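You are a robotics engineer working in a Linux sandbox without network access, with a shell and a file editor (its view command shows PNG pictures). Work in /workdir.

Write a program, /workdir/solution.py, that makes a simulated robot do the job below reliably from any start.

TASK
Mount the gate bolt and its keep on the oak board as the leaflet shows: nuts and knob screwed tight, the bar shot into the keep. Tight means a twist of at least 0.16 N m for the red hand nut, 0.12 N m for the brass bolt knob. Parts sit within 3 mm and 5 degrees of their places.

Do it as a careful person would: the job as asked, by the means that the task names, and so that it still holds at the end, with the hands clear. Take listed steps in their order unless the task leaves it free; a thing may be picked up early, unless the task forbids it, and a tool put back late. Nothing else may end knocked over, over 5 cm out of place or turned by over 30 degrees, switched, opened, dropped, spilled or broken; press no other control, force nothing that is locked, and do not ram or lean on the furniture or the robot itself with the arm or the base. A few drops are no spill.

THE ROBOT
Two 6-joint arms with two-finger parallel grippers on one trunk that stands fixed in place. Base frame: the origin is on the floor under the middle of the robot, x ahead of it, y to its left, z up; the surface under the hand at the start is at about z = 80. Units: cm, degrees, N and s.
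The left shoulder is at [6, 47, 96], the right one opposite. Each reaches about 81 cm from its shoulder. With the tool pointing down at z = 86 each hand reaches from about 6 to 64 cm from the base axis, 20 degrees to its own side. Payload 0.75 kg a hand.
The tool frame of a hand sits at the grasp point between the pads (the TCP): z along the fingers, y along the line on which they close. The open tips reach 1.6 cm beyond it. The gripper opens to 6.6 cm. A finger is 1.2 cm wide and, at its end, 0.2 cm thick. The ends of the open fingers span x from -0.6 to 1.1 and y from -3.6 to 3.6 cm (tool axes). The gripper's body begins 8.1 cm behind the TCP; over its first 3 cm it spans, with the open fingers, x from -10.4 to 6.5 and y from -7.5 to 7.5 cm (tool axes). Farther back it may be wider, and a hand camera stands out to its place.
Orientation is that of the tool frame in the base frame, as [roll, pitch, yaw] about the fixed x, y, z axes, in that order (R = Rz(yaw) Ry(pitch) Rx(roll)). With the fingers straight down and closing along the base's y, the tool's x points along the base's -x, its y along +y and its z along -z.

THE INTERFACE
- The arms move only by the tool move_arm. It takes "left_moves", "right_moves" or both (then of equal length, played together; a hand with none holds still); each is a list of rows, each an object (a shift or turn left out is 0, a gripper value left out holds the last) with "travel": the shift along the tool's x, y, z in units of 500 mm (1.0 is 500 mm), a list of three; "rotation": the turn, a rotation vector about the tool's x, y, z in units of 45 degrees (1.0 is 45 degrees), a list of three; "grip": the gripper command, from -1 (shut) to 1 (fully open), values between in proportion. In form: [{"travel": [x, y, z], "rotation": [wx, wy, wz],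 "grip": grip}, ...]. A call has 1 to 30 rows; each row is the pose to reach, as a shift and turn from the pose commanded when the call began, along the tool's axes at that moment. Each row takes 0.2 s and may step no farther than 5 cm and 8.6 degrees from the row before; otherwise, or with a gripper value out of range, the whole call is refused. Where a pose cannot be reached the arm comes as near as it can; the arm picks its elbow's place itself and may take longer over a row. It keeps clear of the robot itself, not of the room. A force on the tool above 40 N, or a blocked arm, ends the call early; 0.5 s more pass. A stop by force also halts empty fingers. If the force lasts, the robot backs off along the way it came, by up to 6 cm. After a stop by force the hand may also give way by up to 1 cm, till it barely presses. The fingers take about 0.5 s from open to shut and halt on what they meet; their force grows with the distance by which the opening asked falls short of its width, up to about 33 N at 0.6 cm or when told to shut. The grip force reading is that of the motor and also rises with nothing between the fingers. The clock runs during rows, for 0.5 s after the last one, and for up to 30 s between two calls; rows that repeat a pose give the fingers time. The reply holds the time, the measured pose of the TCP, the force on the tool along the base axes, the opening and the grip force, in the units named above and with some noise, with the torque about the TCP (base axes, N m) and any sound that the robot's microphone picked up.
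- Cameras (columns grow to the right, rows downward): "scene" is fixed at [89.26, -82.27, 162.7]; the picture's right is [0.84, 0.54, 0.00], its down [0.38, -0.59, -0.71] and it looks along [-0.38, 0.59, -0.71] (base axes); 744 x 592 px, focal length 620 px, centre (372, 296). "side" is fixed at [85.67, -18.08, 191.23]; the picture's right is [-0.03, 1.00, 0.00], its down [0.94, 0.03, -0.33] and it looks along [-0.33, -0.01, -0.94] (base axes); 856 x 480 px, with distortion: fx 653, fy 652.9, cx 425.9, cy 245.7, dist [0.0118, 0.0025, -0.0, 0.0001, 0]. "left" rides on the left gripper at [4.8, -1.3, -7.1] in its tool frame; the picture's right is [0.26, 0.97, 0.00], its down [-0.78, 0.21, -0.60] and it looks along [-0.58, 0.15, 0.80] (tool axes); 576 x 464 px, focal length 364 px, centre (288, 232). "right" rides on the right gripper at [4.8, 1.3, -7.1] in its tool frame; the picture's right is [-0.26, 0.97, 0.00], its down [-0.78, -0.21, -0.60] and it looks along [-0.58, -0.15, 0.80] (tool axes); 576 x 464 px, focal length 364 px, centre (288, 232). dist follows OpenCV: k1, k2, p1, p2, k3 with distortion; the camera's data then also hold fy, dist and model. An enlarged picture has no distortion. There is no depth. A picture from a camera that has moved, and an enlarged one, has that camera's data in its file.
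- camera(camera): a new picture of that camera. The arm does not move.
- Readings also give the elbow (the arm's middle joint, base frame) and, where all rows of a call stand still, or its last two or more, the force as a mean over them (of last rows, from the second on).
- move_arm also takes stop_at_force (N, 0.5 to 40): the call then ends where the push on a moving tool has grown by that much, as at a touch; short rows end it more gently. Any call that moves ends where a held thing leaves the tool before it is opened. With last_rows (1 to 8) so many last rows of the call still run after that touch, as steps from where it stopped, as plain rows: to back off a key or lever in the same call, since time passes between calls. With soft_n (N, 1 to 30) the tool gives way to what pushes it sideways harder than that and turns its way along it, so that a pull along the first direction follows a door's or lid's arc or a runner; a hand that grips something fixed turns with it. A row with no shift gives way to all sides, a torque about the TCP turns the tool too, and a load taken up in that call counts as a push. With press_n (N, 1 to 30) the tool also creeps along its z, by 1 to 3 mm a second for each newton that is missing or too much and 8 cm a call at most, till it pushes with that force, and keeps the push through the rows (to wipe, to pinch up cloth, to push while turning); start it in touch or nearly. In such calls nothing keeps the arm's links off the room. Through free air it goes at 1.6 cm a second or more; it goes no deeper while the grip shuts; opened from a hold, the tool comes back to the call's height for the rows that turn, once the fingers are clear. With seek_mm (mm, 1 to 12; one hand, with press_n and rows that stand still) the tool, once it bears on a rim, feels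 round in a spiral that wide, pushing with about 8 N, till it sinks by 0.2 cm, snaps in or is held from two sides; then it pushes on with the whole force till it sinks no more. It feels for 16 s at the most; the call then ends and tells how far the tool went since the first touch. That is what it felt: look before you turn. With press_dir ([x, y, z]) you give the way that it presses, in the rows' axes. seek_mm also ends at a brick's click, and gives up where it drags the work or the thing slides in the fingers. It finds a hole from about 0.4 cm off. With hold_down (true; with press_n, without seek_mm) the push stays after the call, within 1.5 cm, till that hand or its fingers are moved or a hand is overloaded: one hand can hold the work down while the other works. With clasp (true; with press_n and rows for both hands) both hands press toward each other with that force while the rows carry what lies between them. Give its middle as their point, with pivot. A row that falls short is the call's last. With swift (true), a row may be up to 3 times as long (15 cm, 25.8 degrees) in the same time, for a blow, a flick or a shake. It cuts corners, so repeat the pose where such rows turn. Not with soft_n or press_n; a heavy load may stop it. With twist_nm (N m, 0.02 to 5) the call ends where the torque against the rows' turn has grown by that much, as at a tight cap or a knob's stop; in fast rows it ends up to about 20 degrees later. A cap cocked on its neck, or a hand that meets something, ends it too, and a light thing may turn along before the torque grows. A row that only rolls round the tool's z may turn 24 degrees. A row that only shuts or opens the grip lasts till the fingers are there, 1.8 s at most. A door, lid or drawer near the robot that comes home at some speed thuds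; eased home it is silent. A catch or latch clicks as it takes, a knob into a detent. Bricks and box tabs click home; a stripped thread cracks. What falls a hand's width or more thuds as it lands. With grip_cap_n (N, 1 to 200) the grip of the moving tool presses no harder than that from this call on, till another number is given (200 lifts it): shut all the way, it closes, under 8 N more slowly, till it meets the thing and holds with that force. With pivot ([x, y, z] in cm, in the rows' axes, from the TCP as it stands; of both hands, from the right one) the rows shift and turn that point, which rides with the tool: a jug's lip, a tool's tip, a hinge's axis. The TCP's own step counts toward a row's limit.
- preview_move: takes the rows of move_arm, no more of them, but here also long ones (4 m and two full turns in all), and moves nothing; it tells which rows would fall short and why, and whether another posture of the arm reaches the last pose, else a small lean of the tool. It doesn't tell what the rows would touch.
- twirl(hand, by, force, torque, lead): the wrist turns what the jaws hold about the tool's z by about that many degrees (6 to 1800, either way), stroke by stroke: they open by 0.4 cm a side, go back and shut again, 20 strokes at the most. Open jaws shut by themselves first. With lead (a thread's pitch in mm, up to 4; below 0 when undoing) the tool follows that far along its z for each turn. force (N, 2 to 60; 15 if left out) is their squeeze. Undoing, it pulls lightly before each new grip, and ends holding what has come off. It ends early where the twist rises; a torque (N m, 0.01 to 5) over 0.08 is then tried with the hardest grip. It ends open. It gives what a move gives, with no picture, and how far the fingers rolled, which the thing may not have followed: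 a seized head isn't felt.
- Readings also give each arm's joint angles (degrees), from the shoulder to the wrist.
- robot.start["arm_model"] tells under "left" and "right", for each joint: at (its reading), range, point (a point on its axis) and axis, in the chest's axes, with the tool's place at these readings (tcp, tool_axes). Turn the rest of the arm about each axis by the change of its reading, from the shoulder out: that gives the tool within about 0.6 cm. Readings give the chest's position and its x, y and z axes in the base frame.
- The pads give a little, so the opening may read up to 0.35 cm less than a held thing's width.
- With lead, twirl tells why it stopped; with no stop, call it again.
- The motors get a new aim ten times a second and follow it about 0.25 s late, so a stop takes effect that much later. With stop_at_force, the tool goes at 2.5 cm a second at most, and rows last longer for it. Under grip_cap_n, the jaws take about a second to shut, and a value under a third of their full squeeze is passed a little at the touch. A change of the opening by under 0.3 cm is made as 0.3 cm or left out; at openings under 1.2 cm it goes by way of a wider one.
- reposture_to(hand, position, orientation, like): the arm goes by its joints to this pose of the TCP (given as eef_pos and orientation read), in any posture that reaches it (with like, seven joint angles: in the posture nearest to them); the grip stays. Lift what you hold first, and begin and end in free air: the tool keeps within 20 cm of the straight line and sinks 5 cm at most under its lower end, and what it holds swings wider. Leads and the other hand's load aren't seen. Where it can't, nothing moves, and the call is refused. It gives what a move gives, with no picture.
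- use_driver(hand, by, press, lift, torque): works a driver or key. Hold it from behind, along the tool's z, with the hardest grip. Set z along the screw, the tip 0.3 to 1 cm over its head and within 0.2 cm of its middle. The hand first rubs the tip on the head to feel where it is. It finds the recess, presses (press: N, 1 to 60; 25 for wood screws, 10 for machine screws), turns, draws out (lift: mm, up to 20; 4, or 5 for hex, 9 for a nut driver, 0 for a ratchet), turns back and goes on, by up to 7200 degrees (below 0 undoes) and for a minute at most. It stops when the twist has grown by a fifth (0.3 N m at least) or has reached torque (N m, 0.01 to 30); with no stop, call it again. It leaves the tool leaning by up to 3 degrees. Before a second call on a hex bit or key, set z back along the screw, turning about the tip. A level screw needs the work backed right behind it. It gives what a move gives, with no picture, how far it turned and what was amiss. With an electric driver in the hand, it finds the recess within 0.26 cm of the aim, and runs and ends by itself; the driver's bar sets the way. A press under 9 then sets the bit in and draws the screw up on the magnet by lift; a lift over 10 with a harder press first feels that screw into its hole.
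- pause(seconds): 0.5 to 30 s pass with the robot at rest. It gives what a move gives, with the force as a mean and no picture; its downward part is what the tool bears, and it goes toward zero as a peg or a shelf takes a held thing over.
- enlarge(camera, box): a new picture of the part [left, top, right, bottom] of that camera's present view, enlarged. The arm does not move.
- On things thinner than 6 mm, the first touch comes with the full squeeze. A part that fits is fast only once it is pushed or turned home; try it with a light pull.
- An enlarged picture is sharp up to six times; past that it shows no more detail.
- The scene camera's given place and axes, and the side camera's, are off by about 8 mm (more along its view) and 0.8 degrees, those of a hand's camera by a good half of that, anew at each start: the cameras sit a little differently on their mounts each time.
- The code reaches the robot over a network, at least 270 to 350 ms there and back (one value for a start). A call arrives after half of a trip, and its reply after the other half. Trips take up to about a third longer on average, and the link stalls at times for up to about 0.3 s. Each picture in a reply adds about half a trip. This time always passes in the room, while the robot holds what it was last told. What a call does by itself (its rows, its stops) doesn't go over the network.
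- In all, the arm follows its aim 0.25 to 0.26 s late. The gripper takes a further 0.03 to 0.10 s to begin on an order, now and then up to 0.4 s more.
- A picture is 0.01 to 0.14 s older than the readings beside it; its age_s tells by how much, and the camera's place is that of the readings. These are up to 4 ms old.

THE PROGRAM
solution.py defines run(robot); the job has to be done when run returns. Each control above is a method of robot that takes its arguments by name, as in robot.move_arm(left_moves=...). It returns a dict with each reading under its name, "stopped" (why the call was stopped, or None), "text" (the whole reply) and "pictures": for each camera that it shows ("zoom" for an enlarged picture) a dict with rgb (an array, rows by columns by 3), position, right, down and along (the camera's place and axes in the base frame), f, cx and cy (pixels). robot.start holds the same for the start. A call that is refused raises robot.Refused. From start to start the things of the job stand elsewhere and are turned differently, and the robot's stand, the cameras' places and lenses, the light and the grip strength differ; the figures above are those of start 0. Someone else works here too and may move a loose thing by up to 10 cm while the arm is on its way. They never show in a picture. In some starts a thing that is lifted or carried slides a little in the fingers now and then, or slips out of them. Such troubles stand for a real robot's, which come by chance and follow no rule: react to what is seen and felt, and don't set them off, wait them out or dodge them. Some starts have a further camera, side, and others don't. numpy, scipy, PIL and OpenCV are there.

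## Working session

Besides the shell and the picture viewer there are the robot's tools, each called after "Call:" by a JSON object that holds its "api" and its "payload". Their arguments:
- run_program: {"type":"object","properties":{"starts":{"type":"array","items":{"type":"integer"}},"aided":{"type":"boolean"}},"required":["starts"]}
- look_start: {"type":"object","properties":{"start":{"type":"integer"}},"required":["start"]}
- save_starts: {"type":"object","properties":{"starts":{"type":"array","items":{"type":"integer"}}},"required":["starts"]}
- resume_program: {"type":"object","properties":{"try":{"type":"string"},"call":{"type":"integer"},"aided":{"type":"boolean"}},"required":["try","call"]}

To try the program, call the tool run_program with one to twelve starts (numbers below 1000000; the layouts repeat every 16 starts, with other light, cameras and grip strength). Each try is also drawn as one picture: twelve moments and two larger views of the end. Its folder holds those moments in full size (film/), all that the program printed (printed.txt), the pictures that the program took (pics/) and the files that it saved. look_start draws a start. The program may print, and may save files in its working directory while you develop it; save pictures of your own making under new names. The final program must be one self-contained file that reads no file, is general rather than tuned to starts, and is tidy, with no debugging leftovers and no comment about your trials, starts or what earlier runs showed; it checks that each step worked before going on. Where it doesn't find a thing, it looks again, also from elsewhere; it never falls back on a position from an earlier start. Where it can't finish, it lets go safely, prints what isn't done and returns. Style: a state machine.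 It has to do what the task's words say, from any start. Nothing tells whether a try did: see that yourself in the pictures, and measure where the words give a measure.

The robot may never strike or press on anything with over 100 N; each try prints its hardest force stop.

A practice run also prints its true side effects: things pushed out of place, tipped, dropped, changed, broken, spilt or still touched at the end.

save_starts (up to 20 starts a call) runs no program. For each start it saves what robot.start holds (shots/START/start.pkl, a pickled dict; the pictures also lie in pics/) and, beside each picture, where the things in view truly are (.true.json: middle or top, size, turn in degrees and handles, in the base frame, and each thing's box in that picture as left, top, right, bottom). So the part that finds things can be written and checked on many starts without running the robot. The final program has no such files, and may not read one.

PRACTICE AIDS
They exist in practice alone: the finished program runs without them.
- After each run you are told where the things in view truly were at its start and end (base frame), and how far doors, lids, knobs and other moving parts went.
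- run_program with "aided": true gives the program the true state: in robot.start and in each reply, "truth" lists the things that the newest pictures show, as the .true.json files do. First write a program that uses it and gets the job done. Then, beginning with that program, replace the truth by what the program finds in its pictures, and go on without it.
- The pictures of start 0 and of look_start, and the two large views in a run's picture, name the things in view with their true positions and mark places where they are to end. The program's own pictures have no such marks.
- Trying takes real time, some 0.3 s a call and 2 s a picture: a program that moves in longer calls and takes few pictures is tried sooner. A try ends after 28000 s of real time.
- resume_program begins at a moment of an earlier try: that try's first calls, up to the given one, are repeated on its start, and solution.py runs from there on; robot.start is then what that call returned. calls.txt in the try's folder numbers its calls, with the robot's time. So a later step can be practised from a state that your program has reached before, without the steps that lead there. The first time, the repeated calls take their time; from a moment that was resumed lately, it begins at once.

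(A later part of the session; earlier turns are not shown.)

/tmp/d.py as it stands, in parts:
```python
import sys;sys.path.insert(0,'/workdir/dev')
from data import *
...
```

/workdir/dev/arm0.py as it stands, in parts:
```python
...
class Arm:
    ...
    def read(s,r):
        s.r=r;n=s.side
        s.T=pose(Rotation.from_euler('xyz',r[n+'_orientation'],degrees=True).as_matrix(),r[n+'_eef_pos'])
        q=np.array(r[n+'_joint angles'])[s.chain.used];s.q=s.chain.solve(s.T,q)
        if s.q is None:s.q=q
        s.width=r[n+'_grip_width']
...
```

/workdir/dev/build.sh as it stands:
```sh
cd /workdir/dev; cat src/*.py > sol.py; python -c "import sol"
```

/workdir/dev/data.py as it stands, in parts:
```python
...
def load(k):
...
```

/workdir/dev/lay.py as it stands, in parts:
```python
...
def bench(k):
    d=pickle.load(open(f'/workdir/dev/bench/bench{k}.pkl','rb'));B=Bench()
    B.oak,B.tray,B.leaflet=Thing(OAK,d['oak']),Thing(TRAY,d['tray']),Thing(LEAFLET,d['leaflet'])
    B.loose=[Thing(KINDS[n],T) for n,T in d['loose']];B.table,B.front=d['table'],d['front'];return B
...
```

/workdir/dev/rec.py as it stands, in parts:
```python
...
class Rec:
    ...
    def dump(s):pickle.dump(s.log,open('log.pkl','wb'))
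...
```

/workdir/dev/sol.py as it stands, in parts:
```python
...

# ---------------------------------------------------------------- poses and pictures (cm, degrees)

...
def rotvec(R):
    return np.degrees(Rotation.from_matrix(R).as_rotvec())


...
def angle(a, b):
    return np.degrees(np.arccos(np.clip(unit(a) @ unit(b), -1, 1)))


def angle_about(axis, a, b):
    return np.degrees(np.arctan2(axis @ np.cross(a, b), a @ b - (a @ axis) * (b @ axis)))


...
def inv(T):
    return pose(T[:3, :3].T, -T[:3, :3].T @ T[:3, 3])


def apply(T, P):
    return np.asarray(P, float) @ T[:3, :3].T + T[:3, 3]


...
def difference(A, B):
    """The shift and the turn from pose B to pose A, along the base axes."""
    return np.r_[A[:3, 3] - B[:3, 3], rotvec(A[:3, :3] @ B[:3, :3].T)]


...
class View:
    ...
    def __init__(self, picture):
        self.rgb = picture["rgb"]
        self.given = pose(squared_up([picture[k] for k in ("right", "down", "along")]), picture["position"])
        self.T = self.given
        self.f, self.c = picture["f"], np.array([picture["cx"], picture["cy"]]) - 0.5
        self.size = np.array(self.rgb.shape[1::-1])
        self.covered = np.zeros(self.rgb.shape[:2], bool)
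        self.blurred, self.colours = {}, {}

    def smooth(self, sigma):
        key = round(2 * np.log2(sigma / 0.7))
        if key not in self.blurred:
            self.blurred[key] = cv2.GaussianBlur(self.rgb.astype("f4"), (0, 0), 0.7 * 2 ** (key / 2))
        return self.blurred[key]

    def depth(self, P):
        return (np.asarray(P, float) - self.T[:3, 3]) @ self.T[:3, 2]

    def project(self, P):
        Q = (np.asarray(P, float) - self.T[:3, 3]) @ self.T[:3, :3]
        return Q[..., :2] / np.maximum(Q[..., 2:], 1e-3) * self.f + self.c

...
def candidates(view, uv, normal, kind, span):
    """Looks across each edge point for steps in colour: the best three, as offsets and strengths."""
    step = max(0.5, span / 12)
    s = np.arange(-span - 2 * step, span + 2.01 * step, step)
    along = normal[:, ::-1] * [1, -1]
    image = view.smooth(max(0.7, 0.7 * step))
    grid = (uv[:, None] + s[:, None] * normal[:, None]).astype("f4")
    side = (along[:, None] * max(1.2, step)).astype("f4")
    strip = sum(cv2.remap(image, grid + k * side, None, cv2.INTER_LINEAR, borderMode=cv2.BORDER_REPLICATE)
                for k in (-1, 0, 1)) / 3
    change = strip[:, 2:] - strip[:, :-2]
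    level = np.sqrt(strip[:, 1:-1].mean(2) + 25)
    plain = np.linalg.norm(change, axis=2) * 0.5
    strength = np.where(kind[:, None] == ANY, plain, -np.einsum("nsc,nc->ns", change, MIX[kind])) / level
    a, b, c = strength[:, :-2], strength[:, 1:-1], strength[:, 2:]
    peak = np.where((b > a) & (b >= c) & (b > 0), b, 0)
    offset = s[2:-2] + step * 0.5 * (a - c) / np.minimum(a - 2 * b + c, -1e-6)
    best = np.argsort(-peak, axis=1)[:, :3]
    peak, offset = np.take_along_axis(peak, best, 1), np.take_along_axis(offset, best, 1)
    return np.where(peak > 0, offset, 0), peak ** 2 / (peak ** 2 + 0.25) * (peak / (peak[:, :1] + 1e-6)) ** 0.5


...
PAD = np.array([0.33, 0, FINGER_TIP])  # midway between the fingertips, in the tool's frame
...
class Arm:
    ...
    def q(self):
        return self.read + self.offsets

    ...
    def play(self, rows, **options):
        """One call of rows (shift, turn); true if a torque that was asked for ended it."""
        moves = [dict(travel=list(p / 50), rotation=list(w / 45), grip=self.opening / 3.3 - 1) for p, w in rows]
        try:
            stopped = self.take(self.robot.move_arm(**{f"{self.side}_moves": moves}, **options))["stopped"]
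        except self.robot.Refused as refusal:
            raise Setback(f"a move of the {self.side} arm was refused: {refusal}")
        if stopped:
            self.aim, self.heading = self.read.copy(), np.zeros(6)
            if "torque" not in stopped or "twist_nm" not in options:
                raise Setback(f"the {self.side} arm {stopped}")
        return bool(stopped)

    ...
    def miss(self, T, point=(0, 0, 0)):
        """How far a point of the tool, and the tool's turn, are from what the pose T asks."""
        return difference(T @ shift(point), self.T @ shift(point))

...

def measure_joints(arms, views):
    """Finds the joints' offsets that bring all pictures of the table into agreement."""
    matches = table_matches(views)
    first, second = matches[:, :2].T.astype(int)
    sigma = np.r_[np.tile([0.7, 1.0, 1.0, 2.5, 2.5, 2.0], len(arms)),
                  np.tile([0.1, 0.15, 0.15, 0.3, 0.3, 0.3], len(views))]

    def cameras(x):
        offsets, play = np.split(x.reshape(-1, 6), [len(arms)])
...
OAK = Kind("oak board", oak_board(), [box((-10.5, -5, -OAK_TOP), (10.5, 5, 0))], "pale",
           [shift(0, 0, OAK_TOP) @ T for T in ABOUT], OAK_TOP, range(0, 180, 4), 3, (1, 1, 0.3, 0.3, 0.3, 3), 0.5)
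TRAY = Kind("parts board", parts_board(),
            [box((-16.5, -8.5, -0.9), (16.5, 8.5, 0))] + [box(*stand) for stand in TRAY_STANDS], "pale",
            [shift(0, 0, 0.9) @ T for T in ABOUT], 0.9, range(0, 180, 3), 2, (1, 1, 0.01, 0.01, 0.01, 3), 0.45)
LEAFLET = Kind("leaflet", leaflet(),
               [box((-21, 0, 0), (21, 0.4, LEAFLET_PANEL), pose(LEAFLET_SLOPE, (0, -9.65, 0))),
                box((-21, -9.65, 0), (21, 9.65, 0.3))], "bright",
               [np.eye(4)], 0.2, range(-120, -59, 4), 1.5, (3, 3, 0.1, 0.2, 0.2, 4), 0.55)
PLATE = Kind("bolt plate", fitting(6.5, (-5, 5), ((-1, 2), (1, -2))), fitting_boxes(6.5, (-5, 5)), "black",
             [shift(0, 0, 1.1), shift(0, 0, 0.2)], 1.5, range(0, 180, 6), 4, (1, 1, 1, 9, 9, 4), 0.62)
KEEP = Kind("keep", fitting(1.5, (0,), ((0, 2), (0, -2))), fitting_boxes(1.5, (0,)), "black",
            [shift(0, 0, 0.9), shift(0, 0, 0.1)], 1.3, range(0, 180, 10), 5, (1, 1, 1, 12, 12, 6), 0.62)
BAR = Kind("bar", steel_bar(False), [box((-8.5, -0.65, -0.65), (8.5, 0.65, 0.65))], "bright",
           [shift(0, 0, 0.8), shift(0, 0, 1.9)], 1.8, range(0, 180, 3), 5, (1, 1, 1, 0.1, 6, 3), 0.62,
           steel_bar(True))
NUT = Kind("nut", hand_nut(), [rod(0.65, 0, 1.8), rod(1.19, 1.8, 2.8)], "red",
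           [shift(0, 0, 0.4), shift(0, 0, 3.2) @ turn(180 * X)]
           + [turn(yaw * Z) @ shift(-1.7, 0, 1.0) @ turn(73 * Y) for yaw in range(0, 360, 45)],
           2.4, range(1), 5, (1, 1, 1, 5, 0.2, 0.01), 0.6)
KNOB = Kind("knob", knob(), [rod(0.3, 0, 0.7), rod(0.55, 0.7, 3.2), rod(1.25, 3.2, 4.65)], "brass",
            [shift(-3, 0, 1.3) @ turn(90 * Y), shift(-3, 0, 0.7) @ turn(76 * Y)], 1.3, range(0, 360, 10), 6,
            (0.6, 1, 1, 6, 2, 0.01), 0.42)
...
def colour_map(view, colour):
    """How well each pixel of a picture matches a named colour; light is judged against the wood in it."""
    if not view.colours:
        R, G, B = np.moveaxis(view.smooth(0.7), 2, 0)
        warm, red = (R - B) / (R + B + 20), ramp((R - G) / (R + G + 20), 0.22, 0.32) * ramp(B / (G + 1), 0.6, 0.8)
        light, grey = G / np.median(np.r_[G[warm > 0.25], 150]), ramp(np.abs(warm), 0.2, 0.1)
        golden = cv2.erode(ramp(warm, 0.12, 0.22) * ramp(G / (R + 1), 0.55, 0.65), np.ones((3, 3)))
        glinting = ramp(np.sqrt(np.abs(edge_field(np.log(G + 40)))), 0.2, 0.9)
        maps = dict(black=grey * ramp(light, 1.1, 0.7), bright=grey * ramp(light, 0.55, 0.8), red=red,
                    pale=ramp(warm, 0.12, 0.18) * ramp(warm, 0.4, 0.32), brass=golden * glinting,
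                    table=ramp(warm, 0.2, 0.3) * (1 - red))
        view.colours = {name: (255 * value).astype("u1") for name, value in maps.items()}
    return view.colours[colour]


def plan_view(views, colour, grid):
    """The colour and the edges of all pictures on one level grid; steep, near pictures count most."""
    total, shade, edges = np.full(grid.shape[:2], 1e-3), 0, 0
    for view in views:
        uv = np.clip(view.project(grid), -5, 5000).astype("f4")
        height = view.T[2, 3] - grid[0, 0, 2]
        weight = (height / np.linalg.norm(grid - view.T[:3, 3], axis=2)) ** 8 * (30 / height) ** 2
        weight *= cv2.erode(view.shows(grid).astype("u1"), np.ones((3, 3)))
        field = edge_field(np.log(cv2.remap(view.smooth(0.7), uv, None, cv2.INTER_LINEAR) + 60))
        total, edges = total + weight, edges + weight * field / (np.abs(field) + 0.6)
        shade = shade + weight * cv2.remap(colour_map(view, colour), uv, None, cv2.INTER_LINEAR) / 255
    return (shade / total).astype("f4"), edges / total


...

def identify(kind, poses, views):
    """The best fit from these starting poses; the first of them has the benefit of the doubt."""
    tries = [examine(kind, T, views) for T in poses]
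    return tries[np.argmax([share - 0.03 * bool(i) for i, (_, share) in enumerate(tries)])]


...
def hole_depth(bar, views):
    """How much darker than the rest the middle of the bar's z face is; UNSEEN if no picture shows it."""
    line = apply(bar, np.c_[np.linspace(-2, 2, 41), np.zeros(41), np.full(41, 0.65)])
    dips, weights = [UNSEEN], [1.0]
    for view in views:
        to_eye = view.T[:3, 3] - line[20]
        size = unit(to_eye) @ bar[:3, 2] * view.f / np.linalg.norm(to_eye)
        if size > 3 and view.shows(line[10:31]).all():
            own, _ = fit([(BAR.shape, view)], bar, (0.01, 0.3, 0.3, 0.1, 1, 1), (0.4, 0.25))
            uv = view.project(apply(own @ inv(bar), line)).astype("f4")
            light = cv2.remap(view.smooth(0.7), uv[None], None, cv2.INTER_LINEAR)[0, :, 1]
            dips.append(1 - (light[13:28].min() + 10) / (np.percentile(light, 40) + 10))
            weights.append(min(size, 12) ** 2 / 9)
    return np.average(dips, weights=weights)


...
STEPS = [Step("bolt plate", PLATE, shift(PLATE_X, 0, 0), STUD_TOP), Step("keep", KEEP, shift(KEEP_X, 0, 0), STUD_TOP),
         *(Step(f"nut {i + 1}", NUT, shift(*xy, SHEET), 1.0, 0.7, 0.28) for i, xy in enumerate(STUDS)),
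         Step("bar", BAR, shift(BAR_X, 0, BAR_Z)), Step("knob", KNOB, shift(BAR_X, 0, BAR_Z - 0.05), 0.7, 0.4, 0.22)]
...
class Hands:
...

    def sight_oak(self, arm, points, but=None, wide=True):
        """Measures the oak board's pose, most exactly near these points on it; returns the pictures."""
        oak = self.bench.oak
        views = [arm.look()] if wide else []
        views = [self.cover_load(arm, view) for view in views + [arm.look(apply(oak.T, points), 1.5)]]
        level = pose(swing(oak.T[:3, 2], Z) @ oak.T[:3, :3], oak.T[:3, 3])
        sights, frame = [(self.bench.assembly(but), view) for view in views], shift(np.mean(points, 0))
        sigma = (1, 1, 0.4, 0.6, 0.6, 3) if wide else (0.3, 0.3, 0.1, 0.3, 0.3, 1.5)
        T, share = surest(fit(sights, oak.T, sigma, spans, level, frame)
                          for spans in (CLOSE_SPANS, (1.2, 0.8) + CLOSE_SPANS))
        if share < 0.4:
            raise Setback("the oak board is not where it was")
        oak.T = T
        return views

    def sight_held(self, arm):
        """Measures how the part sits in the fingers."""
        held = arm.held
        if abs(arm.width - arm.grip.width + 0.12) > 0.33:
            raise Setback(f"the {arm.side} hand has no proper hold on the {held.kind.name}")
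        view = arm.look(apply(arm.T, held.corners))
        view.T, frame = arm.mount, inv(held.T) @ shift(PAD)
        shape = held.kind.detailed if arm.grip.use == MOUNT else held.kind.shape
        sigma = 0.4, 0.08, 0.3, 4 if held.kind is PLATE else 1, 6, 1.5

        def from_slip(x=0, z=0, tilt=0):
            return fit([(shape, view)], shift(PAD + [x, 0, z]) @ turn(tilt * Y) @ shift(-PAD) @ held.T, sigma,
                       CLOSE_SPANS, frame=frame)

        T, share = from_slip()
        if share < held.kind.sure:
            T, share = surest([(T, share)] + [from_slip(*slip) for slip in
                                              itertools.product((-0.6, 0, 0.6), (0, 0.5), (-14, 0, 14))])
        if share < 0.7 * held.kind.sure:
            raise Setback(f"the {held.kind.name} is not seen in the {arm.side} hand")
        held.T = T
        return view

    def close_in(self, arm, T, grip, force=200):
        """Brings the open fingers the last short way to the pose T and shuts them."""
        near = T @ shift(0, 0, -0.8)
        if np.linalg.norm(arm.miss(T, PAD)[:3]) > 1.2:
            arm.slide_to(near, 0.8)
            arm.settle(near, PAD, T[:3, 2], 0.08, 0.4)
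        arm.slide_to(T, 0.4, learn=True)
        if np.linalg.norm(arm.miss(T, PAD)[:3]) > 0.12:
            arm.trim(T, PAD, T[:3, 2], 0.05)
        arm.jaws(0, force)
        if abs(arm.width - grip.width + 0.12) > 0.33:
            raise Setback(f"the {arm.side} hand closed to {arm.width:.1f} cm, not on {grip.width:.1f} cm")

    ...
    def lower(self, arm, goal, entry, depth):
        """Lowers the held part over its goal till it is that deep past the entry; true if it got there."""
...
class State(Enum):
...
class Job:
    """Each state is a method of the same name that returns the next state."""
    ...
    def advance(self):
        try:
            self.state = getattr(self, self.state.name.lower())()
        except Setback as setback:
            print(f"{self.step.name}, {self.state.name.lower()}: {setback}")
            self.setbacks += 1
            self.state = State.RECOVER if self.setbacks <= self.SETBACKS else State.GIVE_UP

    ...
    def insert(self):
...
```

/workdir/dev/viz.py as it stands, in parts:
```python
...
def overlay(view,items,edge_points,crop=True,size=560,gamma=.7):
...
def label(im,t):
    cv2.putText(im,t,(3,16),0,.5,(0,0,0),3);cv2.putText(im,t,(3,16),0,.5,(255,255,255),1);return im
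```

```bash
cd /workdir; df -h /workdir /tmp | tail -2; du -sh runs; python - <<'E'
p='/workdir/dev/src/10_geo.py';s=open(p).read()
a=s.index("        self.blurred, self.colours");b=s.index("    def depth(self")
s=s[:a]+'''        self.colours = {}

    def sample(self, uv, blur=0.7):
        """The picture's colours at a grid of points, blurred by that many pixels."""
        low = np.clip(uv.min((0, 1)) - 3 * blur - 2, 0, self.size - 2).astype(int)
        high = np.clip(uv.max((0, 1)) + 3 * blur + 3, low + 2, self.size).astype(int)
        patch = cv2.GaussianBlur(self.rgb[low[1]:high[1], low[0]:high[0]].astype("f4"), (0, 0), blur)
        return cv2.remap(patch, (uv - low).astype("f4"), None, cv2.INTER_LINEAR, borderMode=cv2.BORDER_REPLICATE)

'''+s[b:]
open(p,'w').write(s)
p='/workdir/dev/src/20_shape.py';s=open(p).read()
a=s.index("    image = view.smooth(max");b=s.index("    change = strip")
s=s[:a]+'''    grid, side = uv[:, None] + s[:, None] * normal[:, None], along[:, None] * max(1.2, step)
    strips = view.sample(np.hstack([grid - side, grid, grid + side]), max(0.7, 0.7 * step))
    strip = strips.reshape(len(uv), 3, len(s), 3).mean(1)
'''+s[b:]
open(p,'w').write(s)
p='/workdir/dev/src/50_find.py';s=open(p).read()
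s=s.replace("np.moveaxis(view.smooth(0.7), 2, 0)",'np.moveaxis(cv2.GaussianBlur(view.rgb.astype("f4"), (0, 0), 0.7), 2, 0)')
s=s.replace("np.log(cv2.remap(view.smooth(0.7), uv, None, cv2.INTER_LINEAR) + 60)","np.log(view.sample(uv) + 60)")
s=s.replace('''            uv = view.project(apply(own @ inv(bar), line)).astype("f4")
            light = cv2.remap(view.smooth(0.7), uv[None], None, cv2.INTER_LINEAR)[0, :, 1]
''','''            light = view.sample(view.project(apply(own @ inv(bar), line))[None])[0, :, 1]
''')
open(p,'w').write(s)
E
grep -n smooth\( dev/src/*; bash dev/build.sh
cat > dev/dev.py <<'E'
"""development wrapper: trace, overlays, snapshots"""
import sys,os,pickle,time,traceback,io
sys.path.insert(0,'/workdir/dev')
import cv2;cv2.setNumThreads(1)
import sol,numpy as np
from sol import *
from viz import overlay,label
np.set_printoptions(precision=2,suppress=True,linewidth=200)
class G:n=0;clock=0;job=None;truth=None;fits=[];f=None;ov=0
def log(*a):G.f.write(f'[{G.n} {G.clock:.0f}s] '+' '.join(str(x) for x in a)+'\n');G.f.flush()
class Rob:
    def __init__(s,robot):s.robot=robot;s.start=robot.start;s.Refused=robot.Refused;s.calls=open('moves.txt','w')
    def __getattr__(s,name):
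        def call(**kw):
            try:r=getattr(s.robot,name)(**kw)
            except s.Refused as e:log('REFUSED',e);raise
            G.n+=1;G.clock=r.get('clock',G.clock)
            if r.get('truth'):G.truth=r['truth']
            if r.get('stopped'):log('STOP',r['stopped'])
            if name=='move_arm':
                sd='left' if 'left_moves' in kw else 'right';t=r['text']
                s.calls.write(f"{G.n} {G.clock} {sd[0]} rows{len(kw[sd+'_moves'])} p{r[sd+'_eef_pos']} F{r[sd+'_ft_force']} M{r[sd+'_moment']} w{r[sd+'_grip_width']} f{r[sd+'_finger_force']}\n");s.calls.flush()
                for l in t.split('\n'):
                    if any(w in l.lower() for w in('sound','heard','thud','crack','click','short','itself')):log('TEXT',l[:200])
            return r
        return call
REG={}
for k in (OAK,TRAY,LEAFLET,PLATE,KEEP,BAR,NUT,KNOB):REG['k'+k.name]=k
for s in STEPS:REG['s'+s.name]=s
def snap(job):
    ids={id(v):k for k,v in REG.items()}
    class P(pickle.Pickler):
        def persistent_id(s,o):
            if isinstance(o,Rob):return 'robot'
            if isinstance(o,np.ndarray) and o.ndim==3 and o.dtype=='u1':return 'rgb'
            return ids.get(id(o))
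    for a in job.hands.arms:a.reply={k:v for k,v in a.reply.items() if k not in('pictures','truth')}
    import gzip
    with gzip.open(f'snap/{G.n}.pkl.gz','wb',1) as f:P(f).dump(job)
def unsnap(path,robot):
    import gzip
    class U(pickle.Unpickler):
        def persistent_load(s,k):return robot if k=='robot' else None if k=='rgb' else REG[k]
    return U(gzip.open(path,'rb')).load()
FIT=sol.fit
def fit_(sights,T,*a,**k):
    r=FIT(sights,T,*a,**k)
    if G.fits is not None:G.fits.append((sights,r,T))
    return r
sol.fit=fit_
def show(name,best=False):
    if not G.fits:return ''
    sights,(T,share),T0=max(G.fits,key=lambda f:f[1][1]) if best else G.fits[-1]
    try:
        im=np.hstack([overlay(v,[(s,T)],edge_points,crop=False,size=480) for s,v in sights[-2:]])
        cv2.imwrite(f'ov/{G.n:04d}_{name}.jpg',label(im,f'{G.n} {name} {share:.2f}')[...,::-1],[1,82])
    except Exception as e:log('ov fail',e)
    d=inv(T0)@T
    return f'share {share:.2f} d{d[:3,3]} {rotvec(d[:3,:3])}'
def wrap(owner,name,after,fits=False):
    f=getattr(owner,name)
    def g(*a,**k):
        if fits:G.fits=[]
        r='FAIL'
        try:r=f(*a,**k);return r
        finally:
            try:log(name,after(a,k,r))
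            except Exception as e:log(name,'log fail',repr(e))
            if fits:G.fits=None
    setattr(owner,name,g)
def brief(T):return f'{T[:3,3]} z{T[:3,2]} yaw{angle_about(Z,X,T[:3,0]):.1f}'
wrap(Hands,'sight_oak',lambda a,k,r:show('oak',True)+' '+brief(a[0].bench.oak.T),True)
wrap(Hands,'sight_held',lambda a,k,r:show('held',True)+f' w{a[1].width} nominal {a[1].held.T[:3,3]}',True)
wrap(Hands,'grasp',lambda a,k,r:show('grasp')+f' w{a[1].width}',True)
wrap(Bench,'refit',lambda a,k,r:a[1]+' '+show('refit')+' '+brief(a[0].mounted[a[1]].T),True)
wrap(Hands,'close_in',lambda a,k,r:f'miss {a[1].miss(a[2],PAD)} w{a[1].width}')
wrap(Hands,'wind',lambda a,k,r:f'{r} {a[3][-1]:.0f} twist {a[1].twist:.3f} q5 {a[1].q[5]:.0f}')
wrap(Hands,'lower',lambda a,k,r:f'{r} part-goal {difference(a[1].T@a[1].held.T,a[2])} entry {a[3]}')
wrap(Hands,'travel',lambda a,k,r:f'{a[1].side} to {a[2][:3,3]} lean {angle(a[2][:3,2],-Z):.0f} miss {a[1].miss(a[2])[:3]} q {a[1].q.round()}')
wrap(Arm,'settle',lambda a,k,r:f'{r}' if r=='FAIL' else f'{r:.3f} miss {a[0].miss(a[1],a[2])}')
wrap(Planner,'fetch',lambda a,k,r:r and f'{r.arm.side} {r.grip.use} cost {r.cost:.1f} thing {brief(r.thing.T)} spot {None if r.spot is None else r.spot[:3,3]}')
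def bench_log(a,k,r):
    B=a[0];return f'missed {[m.name for m in r]} oak {B.oak and brief(B.oak.T)} '+' '.join(f'\n      {t.kind.name} {brief(t.T)}' for t in B.loose)
wrap(Bench,'survey',bench_log)
wrap(sol,'measure_joints',lambda a,k,r:f'{r} {[x.offsets for x in a[0]]}')
IDF=sol.identify
def identify_(kind,poses,views):
    if len(views)>1:return IDF(kind,poses,views)
    T,share=IDF(kind,poses,views);G.fits=[([(kind.shape,views[0])],(T,share),poses[0])];log('identify',kind.name,show('first'));G.fits=None;return T,share
sol.identify=identify_
def runner(resume=None,until=None,prepare=None,limit=3000):
    def run(robot):
        G.f=open('trace.txt','w');G.fits=None;os.makedirs('snap',exist_ok=True);os.makedirs('ov',exist_ok=True);R=Rob(robot)
        if resume:G.n=resume[1];job=unsnap(f'/workdir/runs/{resume[0]}/snap/{resume[1]}.pkl.gz',R)
        else:job=Job(R)
        G.job=job
        if prepare:prepare(job,R)
        P=print
        def pr(*a):
            log('PRINT',*a)
            if not str(a[0]).endswith(': done'):P(f'[{G.n}]',*a)
        sol.print=pr
        try:
            while job.state is not State.DONE and G.clock<limit:
                if until and until(job):break
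                log('=====',job.state.name,job.step.name,f'cpu {time.process_time():.0f}')
                if G.n and job.state not in(State.SCREW,):snap(job)
                job.advance()
        except Exception:log(traceback.format_exc());P(traceback.format_exc()[-700:])
        P(f'end {G.clock:.0f}s todo {len(job.todo)}')
    return run
E
cat > solution.py <<'E'
import sys;sys.path.insert(0,'/workdir/dev')
from dev import *
run=runner(until=lambda j:j.setbacks>0 or len(j.todo)<6)
E
python /tmp/d.py 3 2>&1 | tail -3; python -c "import solution"
```

```text
/dev/vda        252G  2.5G   79G   4% /
/dev/vda        252G  2.5G   79G   4% /
979M	runs
    sh=[s for T,s in shares if T is not None and np.allclose(T[:3,3],th.T[:3,3])][-1]
       ~~~~~~~~~~~~~~~~~~~~~~~~~~~~~~~~~~~~~~~~~~~~~~~~~~~~~~~~~~~~~~~~~~~~~~~~~~^^^^
IndexError: list index out of range
```

Call:
{"api": "run_program", "payload": {"starts": [32,36,39,44], "aided": true}}

```text
start 32: the program ran to its end; ended at 160 s after 77 calls; force stops 0; side effects: none; picture: runs/017_start32/film.png
truly, at the start (base frame, cm): bolt plate middle [40.2, 26.5, 82.7], turned -90.0 degrees; bolt keep middle [30.4, 26.0, 81.9], turned 18.0 degrees; square steel bar middle [50.3, 22.1, 80.6], turned -74.0 degrees; red hand nut middle [32.4, 15.9, 82.3], turned 136.0 degrees; red hand nut middle [37.8, -1.9, 81.4], turned -179.0 degrees; red hand nut middle [43.6, 11.9, 82.3], turned 64.0 degrees; brass bolt knob middle [50.4, 9.4, 81.2], turned 22.0 degrees; oak sample board middle [40.0, -15.0, 82.4], turned -90.0 degrees; gate bolt parts board middle [37.2, 17.5, 80.9], turned -90.0 degrees; twenty-two millimetre spanner middle [53.8, -3.9, 80.4], turned -88.0 degrees; blue padlock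 shackle middle [62.5, 22.5, 80.6], slid to 0.95 (shut 0.0, open 0.9); blue padlock middle [66.3, 24.2, 80.9], turned -65.0 degrees; small padlock shackle middle [69.6, -13.2, 85.2], slid to 0.8 (shut 0.0, open 0.8); twenty-four millimetre spanner middle [54.6, -31.5, 80.5], turned 91.0 degrees; blue padlock key middle [68.2, 25.1, 80.9], turned -65.0 degrees; small padlock middle [69.6, -13.2, 81.6], turned 145.0 degrees
truly, at the end (base frame, cm): bolt plate middle [33.7, 4.3, 81.9], turned 10.0 degrees; bolt keep middle [30.4, 25.9, 81.9], turned 18.0 degrees; square steel bar middle [50.3, 22.1, 80.6], turned -74.0 degrees; red hand nut middle [32.4, 15.8, 82.3], turned 136.0 degrees; red hand nut middle [37.8, -1.9, 81.4], turned -179.0 degrees; red hand nut middle [43.7, 11.9, 82.3], turned 64.0 degrees; brass bolt knob middle [50.4, 9.4, 81.2], turned 22.0 degrees; gate bolt parts board middle [37.2, 17.5, 80.9], turned -90.0 degrees; oak sample board middle [40.0, -15.0, 82.4], turned -90.0 degrees; twenty-two millimetre spanner middle [53.8, -3.9, 80.4], turned -88.0 degrees; blue padlock shackle middle [62.5, 22.5, 80.6], slid to 0.95 (shut 0.0, open 0.9); blue padlock middle [66.3, 24.2, 80.9], turned -65.0 degrees; small padlock shackle middle [69.6, -13.2, 85.2], slid to 0.8 (shut 0.0, open 0.8); small padlock middle [69.6, -13.2, 81.6], turned 145.0 degrees; blue padlock key middle [68.2, 25.1, 80.9], turned -65.0 degrees; twenty-four millimetre spanner middle [54.6, -31.5, 80.5], turned 91.0 degrees
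truly, parts that move: blue padlock shackle slides from 0 (shut) to 9 (open) mm: 9.5 at the start, 9.5 to 9.5 on the way, 9.5 at the end; small padlock shackle slides from 0 (shut) to 8 (open) mm: 8 at the start, 8 to 8 on the way, 8 at the end; big padlock shackle slides from 0 (shut) to 11 (open) mm: 10.5 at the start, 10.5 to 10.5 on the way, 10.5 at the end; vice jaw slides from 0 (shut) to 80 (open) mm: -0 at the start, -0 to -0 on the way, -0 at the end
[77] bolt plate, pick: the right arm stopped in row 7 (right hand): the held thing left the tool; the commanded pose is now the measured one
end 160s todo 7

start 36: the program ran to its end; ended at 104 s after 50 calls; force stops 0; side effects: none; picture: runs/017_start36/film.png
truly, at the start (base frame, cm): bolt plate middle [54.4, 12.5, 81.5], turned -111.0 degrees; bolt keep middle [54.6, -18.8, 81.0], turned -85.0 degrees; square steel bar middle [30.4, 9.0, 80.6], turned 94.0 degrees; red hand nut middle [45.2, -1.3, 82.3], turned -47.0 degrees; red hand nut middle [31.2, -7.7, 81.4], turned 12.0 degrees; red hand nut middle [53.8, -0.7, 81.4], turned 85.0 degrees; brass bolt knob middle [32.3, -13.4, 81.2], turned 23.0 degrees; gate bolt parts board middle [42.0, 0.5, 80.9], turned -90.0 degrees; oak sample board middle [45.0, -30.0, 82.4], turned -90.0 degrees; twenty-two millimetre spanner middle [58.8, -18.9, 80.4], turned -88.0 degrees; blue padlock shackle middle [67.5, 7.5, 80.6], slid to 0.95 (shut 0.0, open 0.9); blue padlock middle [71.3, 9.2, 80.9], turned -65.0 degrees; twenty-four millimetre spanner middle [59.6, -46.5, 80.5], turned 91.0 degrees
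truly, at the end (base frame, cm): bolt plate middle [59.1, 7.1, 81.0], turned -96.0 degrees; bolt keep middle [54.6, -18.8, 81.0], turned -85.0 degrees; square steel bar middle [30.4, 9.0, 80.6], turned 94.0 degrees; red hand nut middle [45.2, -1.3, 82.3], turned -47.0 degrees; red hand nut middle [31.2, -7.7, 81.4], turned 12.0 degrees; red hand nut middle [53.8, -0.7, 81.4], turned 85.0 degrees; brass bolt knob middle [32.3, -13.4, 81.2], turned 23.0 degrees; blue padlock shackle middle [67.5, 7.5, 80.6], slid to 0.95 (shut 0.0, open 0.9); blue padlock middle [71.3, 9.2, 80.9], turned -65.0 degrees; blue padlock key middle [73.2, 10.1, 80.9], turned -65.0 degrees; gate bolt parts board middle [42.0, 0.5, 80.9], turned -90.0 degrees; vice jaw middle [67.0, 47.0, 87.0], slid to -0.0 (shut 0.0, open 8.0); big padlock key middle [86.0, 1.9, 80.1], turned 20.0 degrees; twenty-two millimetre spanner middle [58.8, -18.9, 80.4], turned -88.0 degrees; small padlock key middle [88.9, -3.2, 80.1], turned -20.0 degrees; green padlock shackle middle [94.5, 26.1, 87.5], slid to 0.8 (shut 0.0, open 0.8)
truly, parts that move: blue padlock shackle slides from 0 (shut) to 9 (open) mm: 9.5 at the start, 9.5 to 9.5 on the way, 9.5 at the end; small padlock shackle slides from 0 (shut) to 8 (open) mm: 8 at the start, 8 to 8 on the way, 8 at the end; vice jaw slides from 0 (shut) to 80 (open) mm: -0 at the start, -0 to -0 on the way, -0 at the end; vice screw bar turns from 0 (shut) to 200 (open) degrees: -0 at the start, -0 to -0 on the way, -0 at the end; green padlock shackle slides from 0 (shut) to 8 (open) mm: 8 at the start, 8 to 8 on the way, 8 at the end
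[50] bolt plate, pick: the bolt plate is not where it was
end 103s todo 7

start 39: the program ran to its end; ended at 221 s after 115 calls; force stops 0; side effects: none; picture: runs/017_start39/film.png
truly, at the start (base frame, cm): bolt plate middle [35.0, 29.5, 82.7], turned -90.0 degrees; bolt keep middle [23.6, 8.0, 81.9], turned 7.0 degrees; square steel bar middle [25.2, 35.8, 81.5], turned -109.0 degrees; red hand nut middle [34.6, 17.3, 82.3], turned -102.0 degrees; red hand nut middle [47.6, 30.1, 81.4], turned -139.0 degrees; red hand nut middle [43.7, 23.4, 81.4], turned -146.0 degrees; brass bolt knob middle [22.8, -1.8, 81.2], turned -64.0 degrees; oak sample board middle [35.0, -10.0, 82.4], turned -90.0 degrees; gate bolt parts board middle [32.0, 20.5, 80.9], turned -90.0 degrees; twenty-two millimetre spanner middle [48.8, 1.1, 80.4], turned -88.0 degrees; blue padlock shackle middle [57.5, 27.5, 80.6], slid to 0.95 (shut 0.0, open 0.9); twenty-four millimetre spanner middle [49.6, -26.5, 80.5], turned 91.0 degrees; blue padlock middle [61.3, 29.2, 80.9], turned -65.0 degrees; small padlock shackle middle [64.6, -8.2, 85.2], slid to 0.8 (shut 0.0, open 0.8); vice jaw middle [57.0, 67.0, 87.0], slid to -0.0 (shut 0.0, open 8.0); blue padlock key middle [63.2, 30.1, 80.9], turned -65.0 degrees
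truly, at the end (base frame, cm): bolt plate middle [35.0, -8.0, 84.6], turned 90.0 degrees; bolt keep middle [35.0, -16.6, 84.6], turned -90.0 degrees; square steel bar middle [25.2, 35.8, 81.5], turned -109.0 degrees; red hand nut middle [34.6, 17.3, 82.3], turned -102.0 degrees; red hand nut middle [47.6, 30.1, 81.4], turned -139.0 degrees; red hand nut middle [43.7, 23.4, 81.4], turned -146.0 degrees; brass bolt knob middle [22.8, -1.8, 81.2], turned -64.0 degrees; oak sample board middle [35.0, -10.0, 82.4], turned -90.0 degrees; twenty-four millimetre spanner middle [49.6, -26.5, 80.5], turned 91.0 degrees; twenty-two millimetre spanner middle [48.8, 1.1, 80.4], turned -88.0 degrees; small padlock shackle middle [64.6, -8.2, 85.2], slid to 0.8 (shut 0.0, open 0.8); small padlock middle [64.6, -8.2, 81.6], turned 145.0 degrees; gate bolt leaflet middle [33.5, -49.6, 93.3], turned -95.0 degrees; large lock nut middle [52.0, -45.5, 81.3], turned -90.0 degrees; gate bolt parts board middle [32.0, 20.5, 80.9], turned -90.0 degrees; big padlock shackle middle [66.3, -33.4, 86.2], slid to 1.05 (shut 0.0, open 1.1)
truly, parts that move: blue padlock shackle slides from 0 (shut) to 9 (open) mm: 9.5 at the start, 9.5 to 9.5 on the way, 9.5 at the end; small padlock shackle slides from 0 (shut) to 8 (open) mm: 8 at the start, 8 to 8 on the way, 8 at the end; vice jaw slides from 0 (shut) to 80 (open) mm: -0 at the start, -0 to -0 on the way, -0 at the end; big padlock shackle slides from 0 (shut) to 11 (open) mm: 10.5 at the start, 10.5 to 10.5 on the way, 10.5 at the end
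end 220s todo 5

start 44: the program ran to its end; ended at 107 s after 50 calls; force stops 0; side effects: none; picture: runs/017_start44/film.png
truly, at the start (base frame, cm): bolt plate middle [54.4, 22.5, 81.5], turned -76.0 degrees; bolt keep middle [34.7, -4.7, 81.0], turned -179.0 degrees; square steel bar middle [53.7, 3.3, 80.6], turned 92.0 degrees; red hand nut middle [40.8, 22.4, 82.3], turned -77.0 degrees; red hand nut middle [31.7, 30.5, 81.4], turned 176.0 degrees; red hand nut middle [39.3, 27.1, 82.3], turned 121.0 degrees; brass bolt knob middle [31.5, 17.7, 81.2], turned -169.0 degrees; oak sample board middle [45.0, -10.0, 82.4], turned -90.0 degrees; gate bolt parts board middle [42.0, 20.5, 80.9], turned -90.0 degrees; twenty-two millimetre spanner middle [58.8, 1.1, 80.4], turned -88.0 degrees; twenty-four millimetre spanner middle [59.6, -26.5, 80.5], turned 91.0 degrees; gate bolt leaflet middle [42.1, -44.0, 93.3], turned -94.0 degrees; small padlock shackle middle [74.6, -8.2, 85.2], slid to 0.8 (shut 0.0, open 0.8); small padlock middle [74.6, -8.2, 81.6], turned 145.0 degrees
truly, at the end (base frame, cm): bolt plate middle [59.6, 24.7, 81.0], turned -87.0 degrees; bolt keep middle [34.7, -4.7, 81.0], turned -179.0 degrees; square steel bar middle [53.7, 3.3, 80.6], turned 92.0 degrees; red hand nut middle [40.8, 22.4, 82.3], turned -77.0 degrees; red hand nut middle [31.7, 30.5, 81.4], turned 176.0 degrees; red hand nut middle [39.3, 27.1, 82.3], turned 121.0 degrees; brass bolt knob middle [31.5, 17.7, 81.2], turned -169.0 degrees; blue padlock shackle middle [67.5, 27.5, 80.6], slid to 0.95 (shut 0.0, open 0.9); gate bolt parts board middle [42.0, 20.5, 80.9], turned -90.0 degrees; blue padlock middle [71.3, 29.2, 80.9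], turned -65.0 degrees; blue padlock key middle [73.2, 30.1, 80.9], turned -65.0 degrees; twenty-two millimetre spanner middle [58.8, 1.1, 80.4], turned -88.0 degrees; big padlock key middle [86.0, 21.9, 80.1], turned 20.0 degrees; small padlock key middle [88.9, 16.8, 80.1], turned -20.0 degrees; oak sample board middle [45.0, -10.0, 82.4], turned -90.0 degrees; seventeen millimetre spanner middle [82.1, 0.7, 80.3], turned -109.0 degrees
truly, parts that move: small padlock shackle slides from 0 (shut) to 8 (open) mm: 8 at the start, 8 to 8 on the way, 8 at the end; big padlock shackle slides from 0 (shut) to 11 (open) mm: 10.5 at the start, 10.5 to 10.5 on the way, 10.5 at the end; blue padlock shackle slides from 0 (shut) to 9 (open) mm: 9.5 at the start, 9.5 to 9.5 on the way, 9.5 at the end
[50] bolt plate, pick: the bolt plate is not where it was
end 107s todo 7
```

```bash
cd /workdir/runs; tail -22 017_start32/trace.txt | cut -c1-230; tail -8 017_start32/moves.txt; echo; tail -42 017_start39/trace.txt | cut -c1-200; cat > /workdir/dev/ov.py <<'E'
import sys,glob,cv2,numpy as np
# ov.py RUN first last [filter]
fs=[f for f in sorted(glob.glob(f'/workdir/runs/{sys.argv[1]}/ov/*.jpg')) if int(sys.argv[2])<=int(f.split('/')[-1][:4])<=int(sys.argv[3]) and (len(sys.argv)<5 or any(w in f for w in sys.argv[4].split(',')))]
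t=[]
for f in fs:
    im=cv2.imread(f);t+=[im[40:440,i:i+480].copy() for i in range(0,im.shape[1],480)];t[-im.shape[1]//480][:20]=im[:20,:480]
t=t[:12];n=4 if len(t)>6 else 3
while len(t)%n:t.append(0*t[0])
im=np.vstack([np.hstack(t[i:i+n]) for i in range(0,len(t),n)]);cv2.imwrite('/tmp/a.png',cv2.resize(im,None,fx=.8,fy=.8,interpolation=cv2.INTER_AREA) if n==4 else im)
E
python /workdir/dev/ov.py 017_start32 0 100
```

```text
[48 75s] fetch left mount cost 7.4 thing [40.7  27.12 81.63] z[0.02 0.01 1.  ] yaw89.8 spot [34.   5.  80.9]
[48 75s] ===== PICK bolt plate cpu 29
[49 106s] travel left to [40.84 26.85 89.13] lean 1 miss [-0.06  0.07  0.11] q [ 30.  16. 102.   1.  63. -61.]
[50 106s] identify bolt plate share 0.84 d[-0.04  0.19 -0.11] [-0.95 -1.31 -0.36]
[54 113s] settle 0.032 miss [ 0.02 -0.03  0.07 -0.11 -0.22 -0.11]
[57 117s] close_in miss [ 0.14 -0.1   0.05 -0.38 -0.25  0.23] w5.75
[57 117s] grasp share 0.78 d[-0.04  0.01 -0.02] [ 0.12  0.17 -0.02] w5.75
[59 120s] sight_held share 0.85 d[-0.1  -0.01  0.01] [ 0.01  0.09 -0.17] w5.75 nominal [0.13 0.01 1.43]
[59 120s] ===== RELAY bolt plate cpu 29
[60 125s] travel left to [34.14  5.02 85.33] lean 1 miss [-0.04 -0.21  0.38] q [56. 37. 76.  0. 68. 65.]
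[61 125s] sight_held share 0.85 d[ 0.01 -0.    0.01] [ 0.14 -0.05  0.04] w5.75 nominal [0.14 0.01 1.43]
[65 132s] ===== PLAN bolt plate cpu 29
[65 132s] fetch right mount cost 2.9 thing [34.11  5.01 81.05] z[-0.01 -0.    1.  ] yaw-170.0 spot None
[65 132s] ===== PICK bolt plate cpu 29
[66 137s] travel left to [ 15.  30. 113.] lean 0 miss [ 0.06 -0.41 -0.16] q [ 62. -31. 105.  -1. 105.  62.]
[68 145s] travel right to [32.44  4.72 88.42] lean 10 miss [-0.27 -0.01  0.34] q [  66.   48.   49.   -9.   77. -123.]
[69 145s] identify bolt plate share 0.91 d[-0.12 -0.16 -0.12] [-0.06  0.4   0.73]
[73 151s] settle 0.011 miss [-0.04 -0.01  0.17  0.4   0.06  0.14]
[76 156s] close_in miss [ 0.07 -0.11 -0.13  0.05  0.41 -0.41] w5.75
[76 156s] grasp share 0.88 d[ 0.02 -0.   -0.03] [-0.1  -0.22  0.04] w5.75
[77 160s] STOP stopped in row 7 (right hand): the held thing left the tool; the commanded pose is now the measured one
[77 160s] PRINT bolt plate, pick: the right arm stopped in row 7 (right hand): the held thing left the tool; the commanded pose is now the measured one
68 145.2 r rows3 p[32.72, 3.73, 88.24] F[-6.0, -14.9, -0.5] M[0.21, -0.02, -0.02] w6.6 f0.1
70 146.8 r rows1 p[32.72, 3.75, 88.24] F[-6.1, -12.4, -0.2] M[0.25, -0.03, 0.0] w6.6 f0.0
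71 148.9 r rows6 p[33.05, 4.05, 84.8] F[-0.2, 1.4, 3.4] M[-0.17, 0.17, -0.06] w6.6 f0.0
73 151.3 r rows5 p[33.48, 4.07, 83.17] F[-5.8, -11.8, 1.2] M[-0.23, 0.02, -0.03] w6.6 f0.1
74 153.1 r rows5 p[33.52, 4.19, 82.66] F[-1.0, 0.5, 8.8] M[-0.33, -0.05, -0.06] w6.6 f0.4
75 154.8 r rows4 p[33.52, 4.19, 82.67] F[1.5, 5.4, 6.0] M[0.22, 0.13, -0.03] w6.6 f0.2
76 156.5 r rows1 p[33.51, 4.18, 82.67] F[4.3, 11.0, 9.7] M[-0.35, 0.14, -0.12] w5.75 f33.1
77 159.5 r rows7 p[33.58, 3.94, 85.11] F[3.0, 6.0, 0.9] M[-0.2, 0.06, -0.05] w0.0 f26.0

      nut [34.79 17.79 80.68] z[0. 0. 1.] yaw-0.0 
      nut [47.72 30.58 79.95] z[0. 0. 1.] yaw-0.0 
      nut [43.81 23.92 79.9 ] z[0. 0. 1.] yaw-0.0 
      bar [25.31 36.28 81.6 ] z[ 0.95 -0.31  0.  ] yaw71.9 
      knob [21.13 -2.61 80.8 ] z[0.89 0.45 0.05] yaw26.8
[48 74s] ===== PLAN bolt plate cpu 30
[48 74s] fetch left mount cost 4.9 thing [35.11 29.95 81.62] z[0.02 0.01 1.  ] yaw90.1 spot None
[48 74s] ===== PICK bolt plate cpu 31
[49 108s] travel left to [35.25 27.12 88.68] lean 19 miss [-0.07 -0.22  0.2 ] q [ 42.  17. 105. -15.  73. -42.]
[50 108s] identify bolt plate share 0.83 d[-0.03 -0.08  0.02] [-1.48 -0.86 -0.07]
[59 122s] settle 0.061 miss [-0.06 -0.25  0.61 -0.34 -0.09  0.14]
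[61 126s] close_in miss [ 0.   -0.01  0.01  0.01  0.12 -0.66] w5.74
[61 126s] grasp share 0.79 d[-0.02  0.01  0.01] [ 0.21  0.35 -0.06] w5.74
[63 128s] sight_held share 0.86 d[-0.05 -0.01 -0.02] [ 0.08 -0.36  0.37] w5.74 nominal [0.27 0.01 1.59]
[63 128s] ===== SEAT bolt plate cpu 31
[65 137s] travel left to [28.34 -6.93 89.91] lean 19 miss [-0.06 -0.25  1.15] q [ 65.  39.  66.   9.  59. 152.]
[67 137s] sight_oak share 0.66 d[-0.03 -0.22  0.14] [ 0.26  0.09 -0.45] [35.13 -9.72 83.63] z[ 0.01 -0.01  1.  ] yaw-89.9
[69 140s] sight_held share 0.82 d[ 0.01 -0.    0.02] [ 0.05 -0.16  0.08] w5.74 nominal [0.29 0.01 1.57]
[75 151s] settle 0.121 miss [ 0.09 -0.08 -0.21 -0.89 -0.2   0.02]
[76 153s] lower True part-goal [ 0.02 -0.1   0.32  0.09 -0.19 -0.05] entry 1.3
[81 158s] sight_oak share 0.64 d[-0.01  0.01 -0.06] [ 0.87  0.58 -0.31] [35.14 -9.71 83.57] z[-0.01 -0.02  1.  ] yaw-90.2
[81 158s] refit bolt plate share 0.85 d[0.1  0.03 0.09] [-0.45 -1.37  0.31] [-2.05  0.03  0.09] z[-0.02  0.01  1.  ] yaw0.3
[81 158s] PRINT bolt plate: done
[81 158s] ===== PLAN bolt plate cpu 32
[81 158s] fetch right mount cost 2.3 thing [23.91  8.33 80.56] z[0.01 0.   1.  ] yaw7.2 spot None
[81 158s] ===== PICK keep cpu 32
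[82 164s] travel left to [ 15.  30. 113.] lean 0 miss [ 0.27 -0.09  0.39] q [ 63. -31. 106.   0. 104.  63.]
[84 173s] travel right to [21.07  8.   88.81] lean 20 miss [-0.04 -0.08  0.18] q [  81.   45.   55.  -20.   75. -101.]
[85 173s] identify keep share 0.94 d[-0.07 -0.22  0.3 ] [-0.65 -0.97  0.17]
[93 185s] settle 0.075 miss [-0.1   0.05  0.12  0.62  0.01  0.13]
[96 190s] close_in miss [-0.16 -0.22  0.04 -0.27  0.24 -0.21] w1.93
[96 190s] grasp share 0.91 d[0.01 0.01 0.01] [-0.07 -0.05 -0.02] w1.93
[98 192s] sight_held share 0.93 d[-0.05  0.03  0.03] [ 0.12 -1.58  0.2 ] w1.93 nominal [-0.29 -0.03  2.58]
[98 192s] ===== SEAT keep cpu 32
[99 197s] travel right to [ 35.07 -13.4   89.01] lean 18 miss [0.23 0.09 0.28] q [ 54.  32.  79. -10.  84. -33.]
[101 197s] sight_oak share 0.67 d[ 0.01  0.35 -0.12] [-0.7  -1.24  0.44] [35.49 -9.72 83.46] z[0.   0.01 1.  ] yaw-89.7
[103 201s] sight_held share 0.66 d[-0.01  0.   -0.01] [ 0.21  1.67 -0.05] w1.93 nominal [-0.29 -0.03  2.59]
[109 211s] settle 0.049 miss [-0.05  0.    0.12  0.02  0.23  0.13]
[110 214s] lower True part-goal [-0.07 -0.    0.52  0.29 -0.1  -0.01] entry 1.3
[115 220s] sight_oak share 0.70 d[ 0.02 -0.03 -0.06] [0.14 0.47 0.03] [35.45 -9.75 83.4 ] z[ 0. -0.  1.] yaw-89.7
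[115 220s] refit keep share 0.86 d[-0.1   0.04  0.28] [-0.48 -0.52 -0.18] [6.6  0.04 0.28] z[-0.01  0.01  1.  ] yaw-0.2
[115 220s] PRINT keep: done
```

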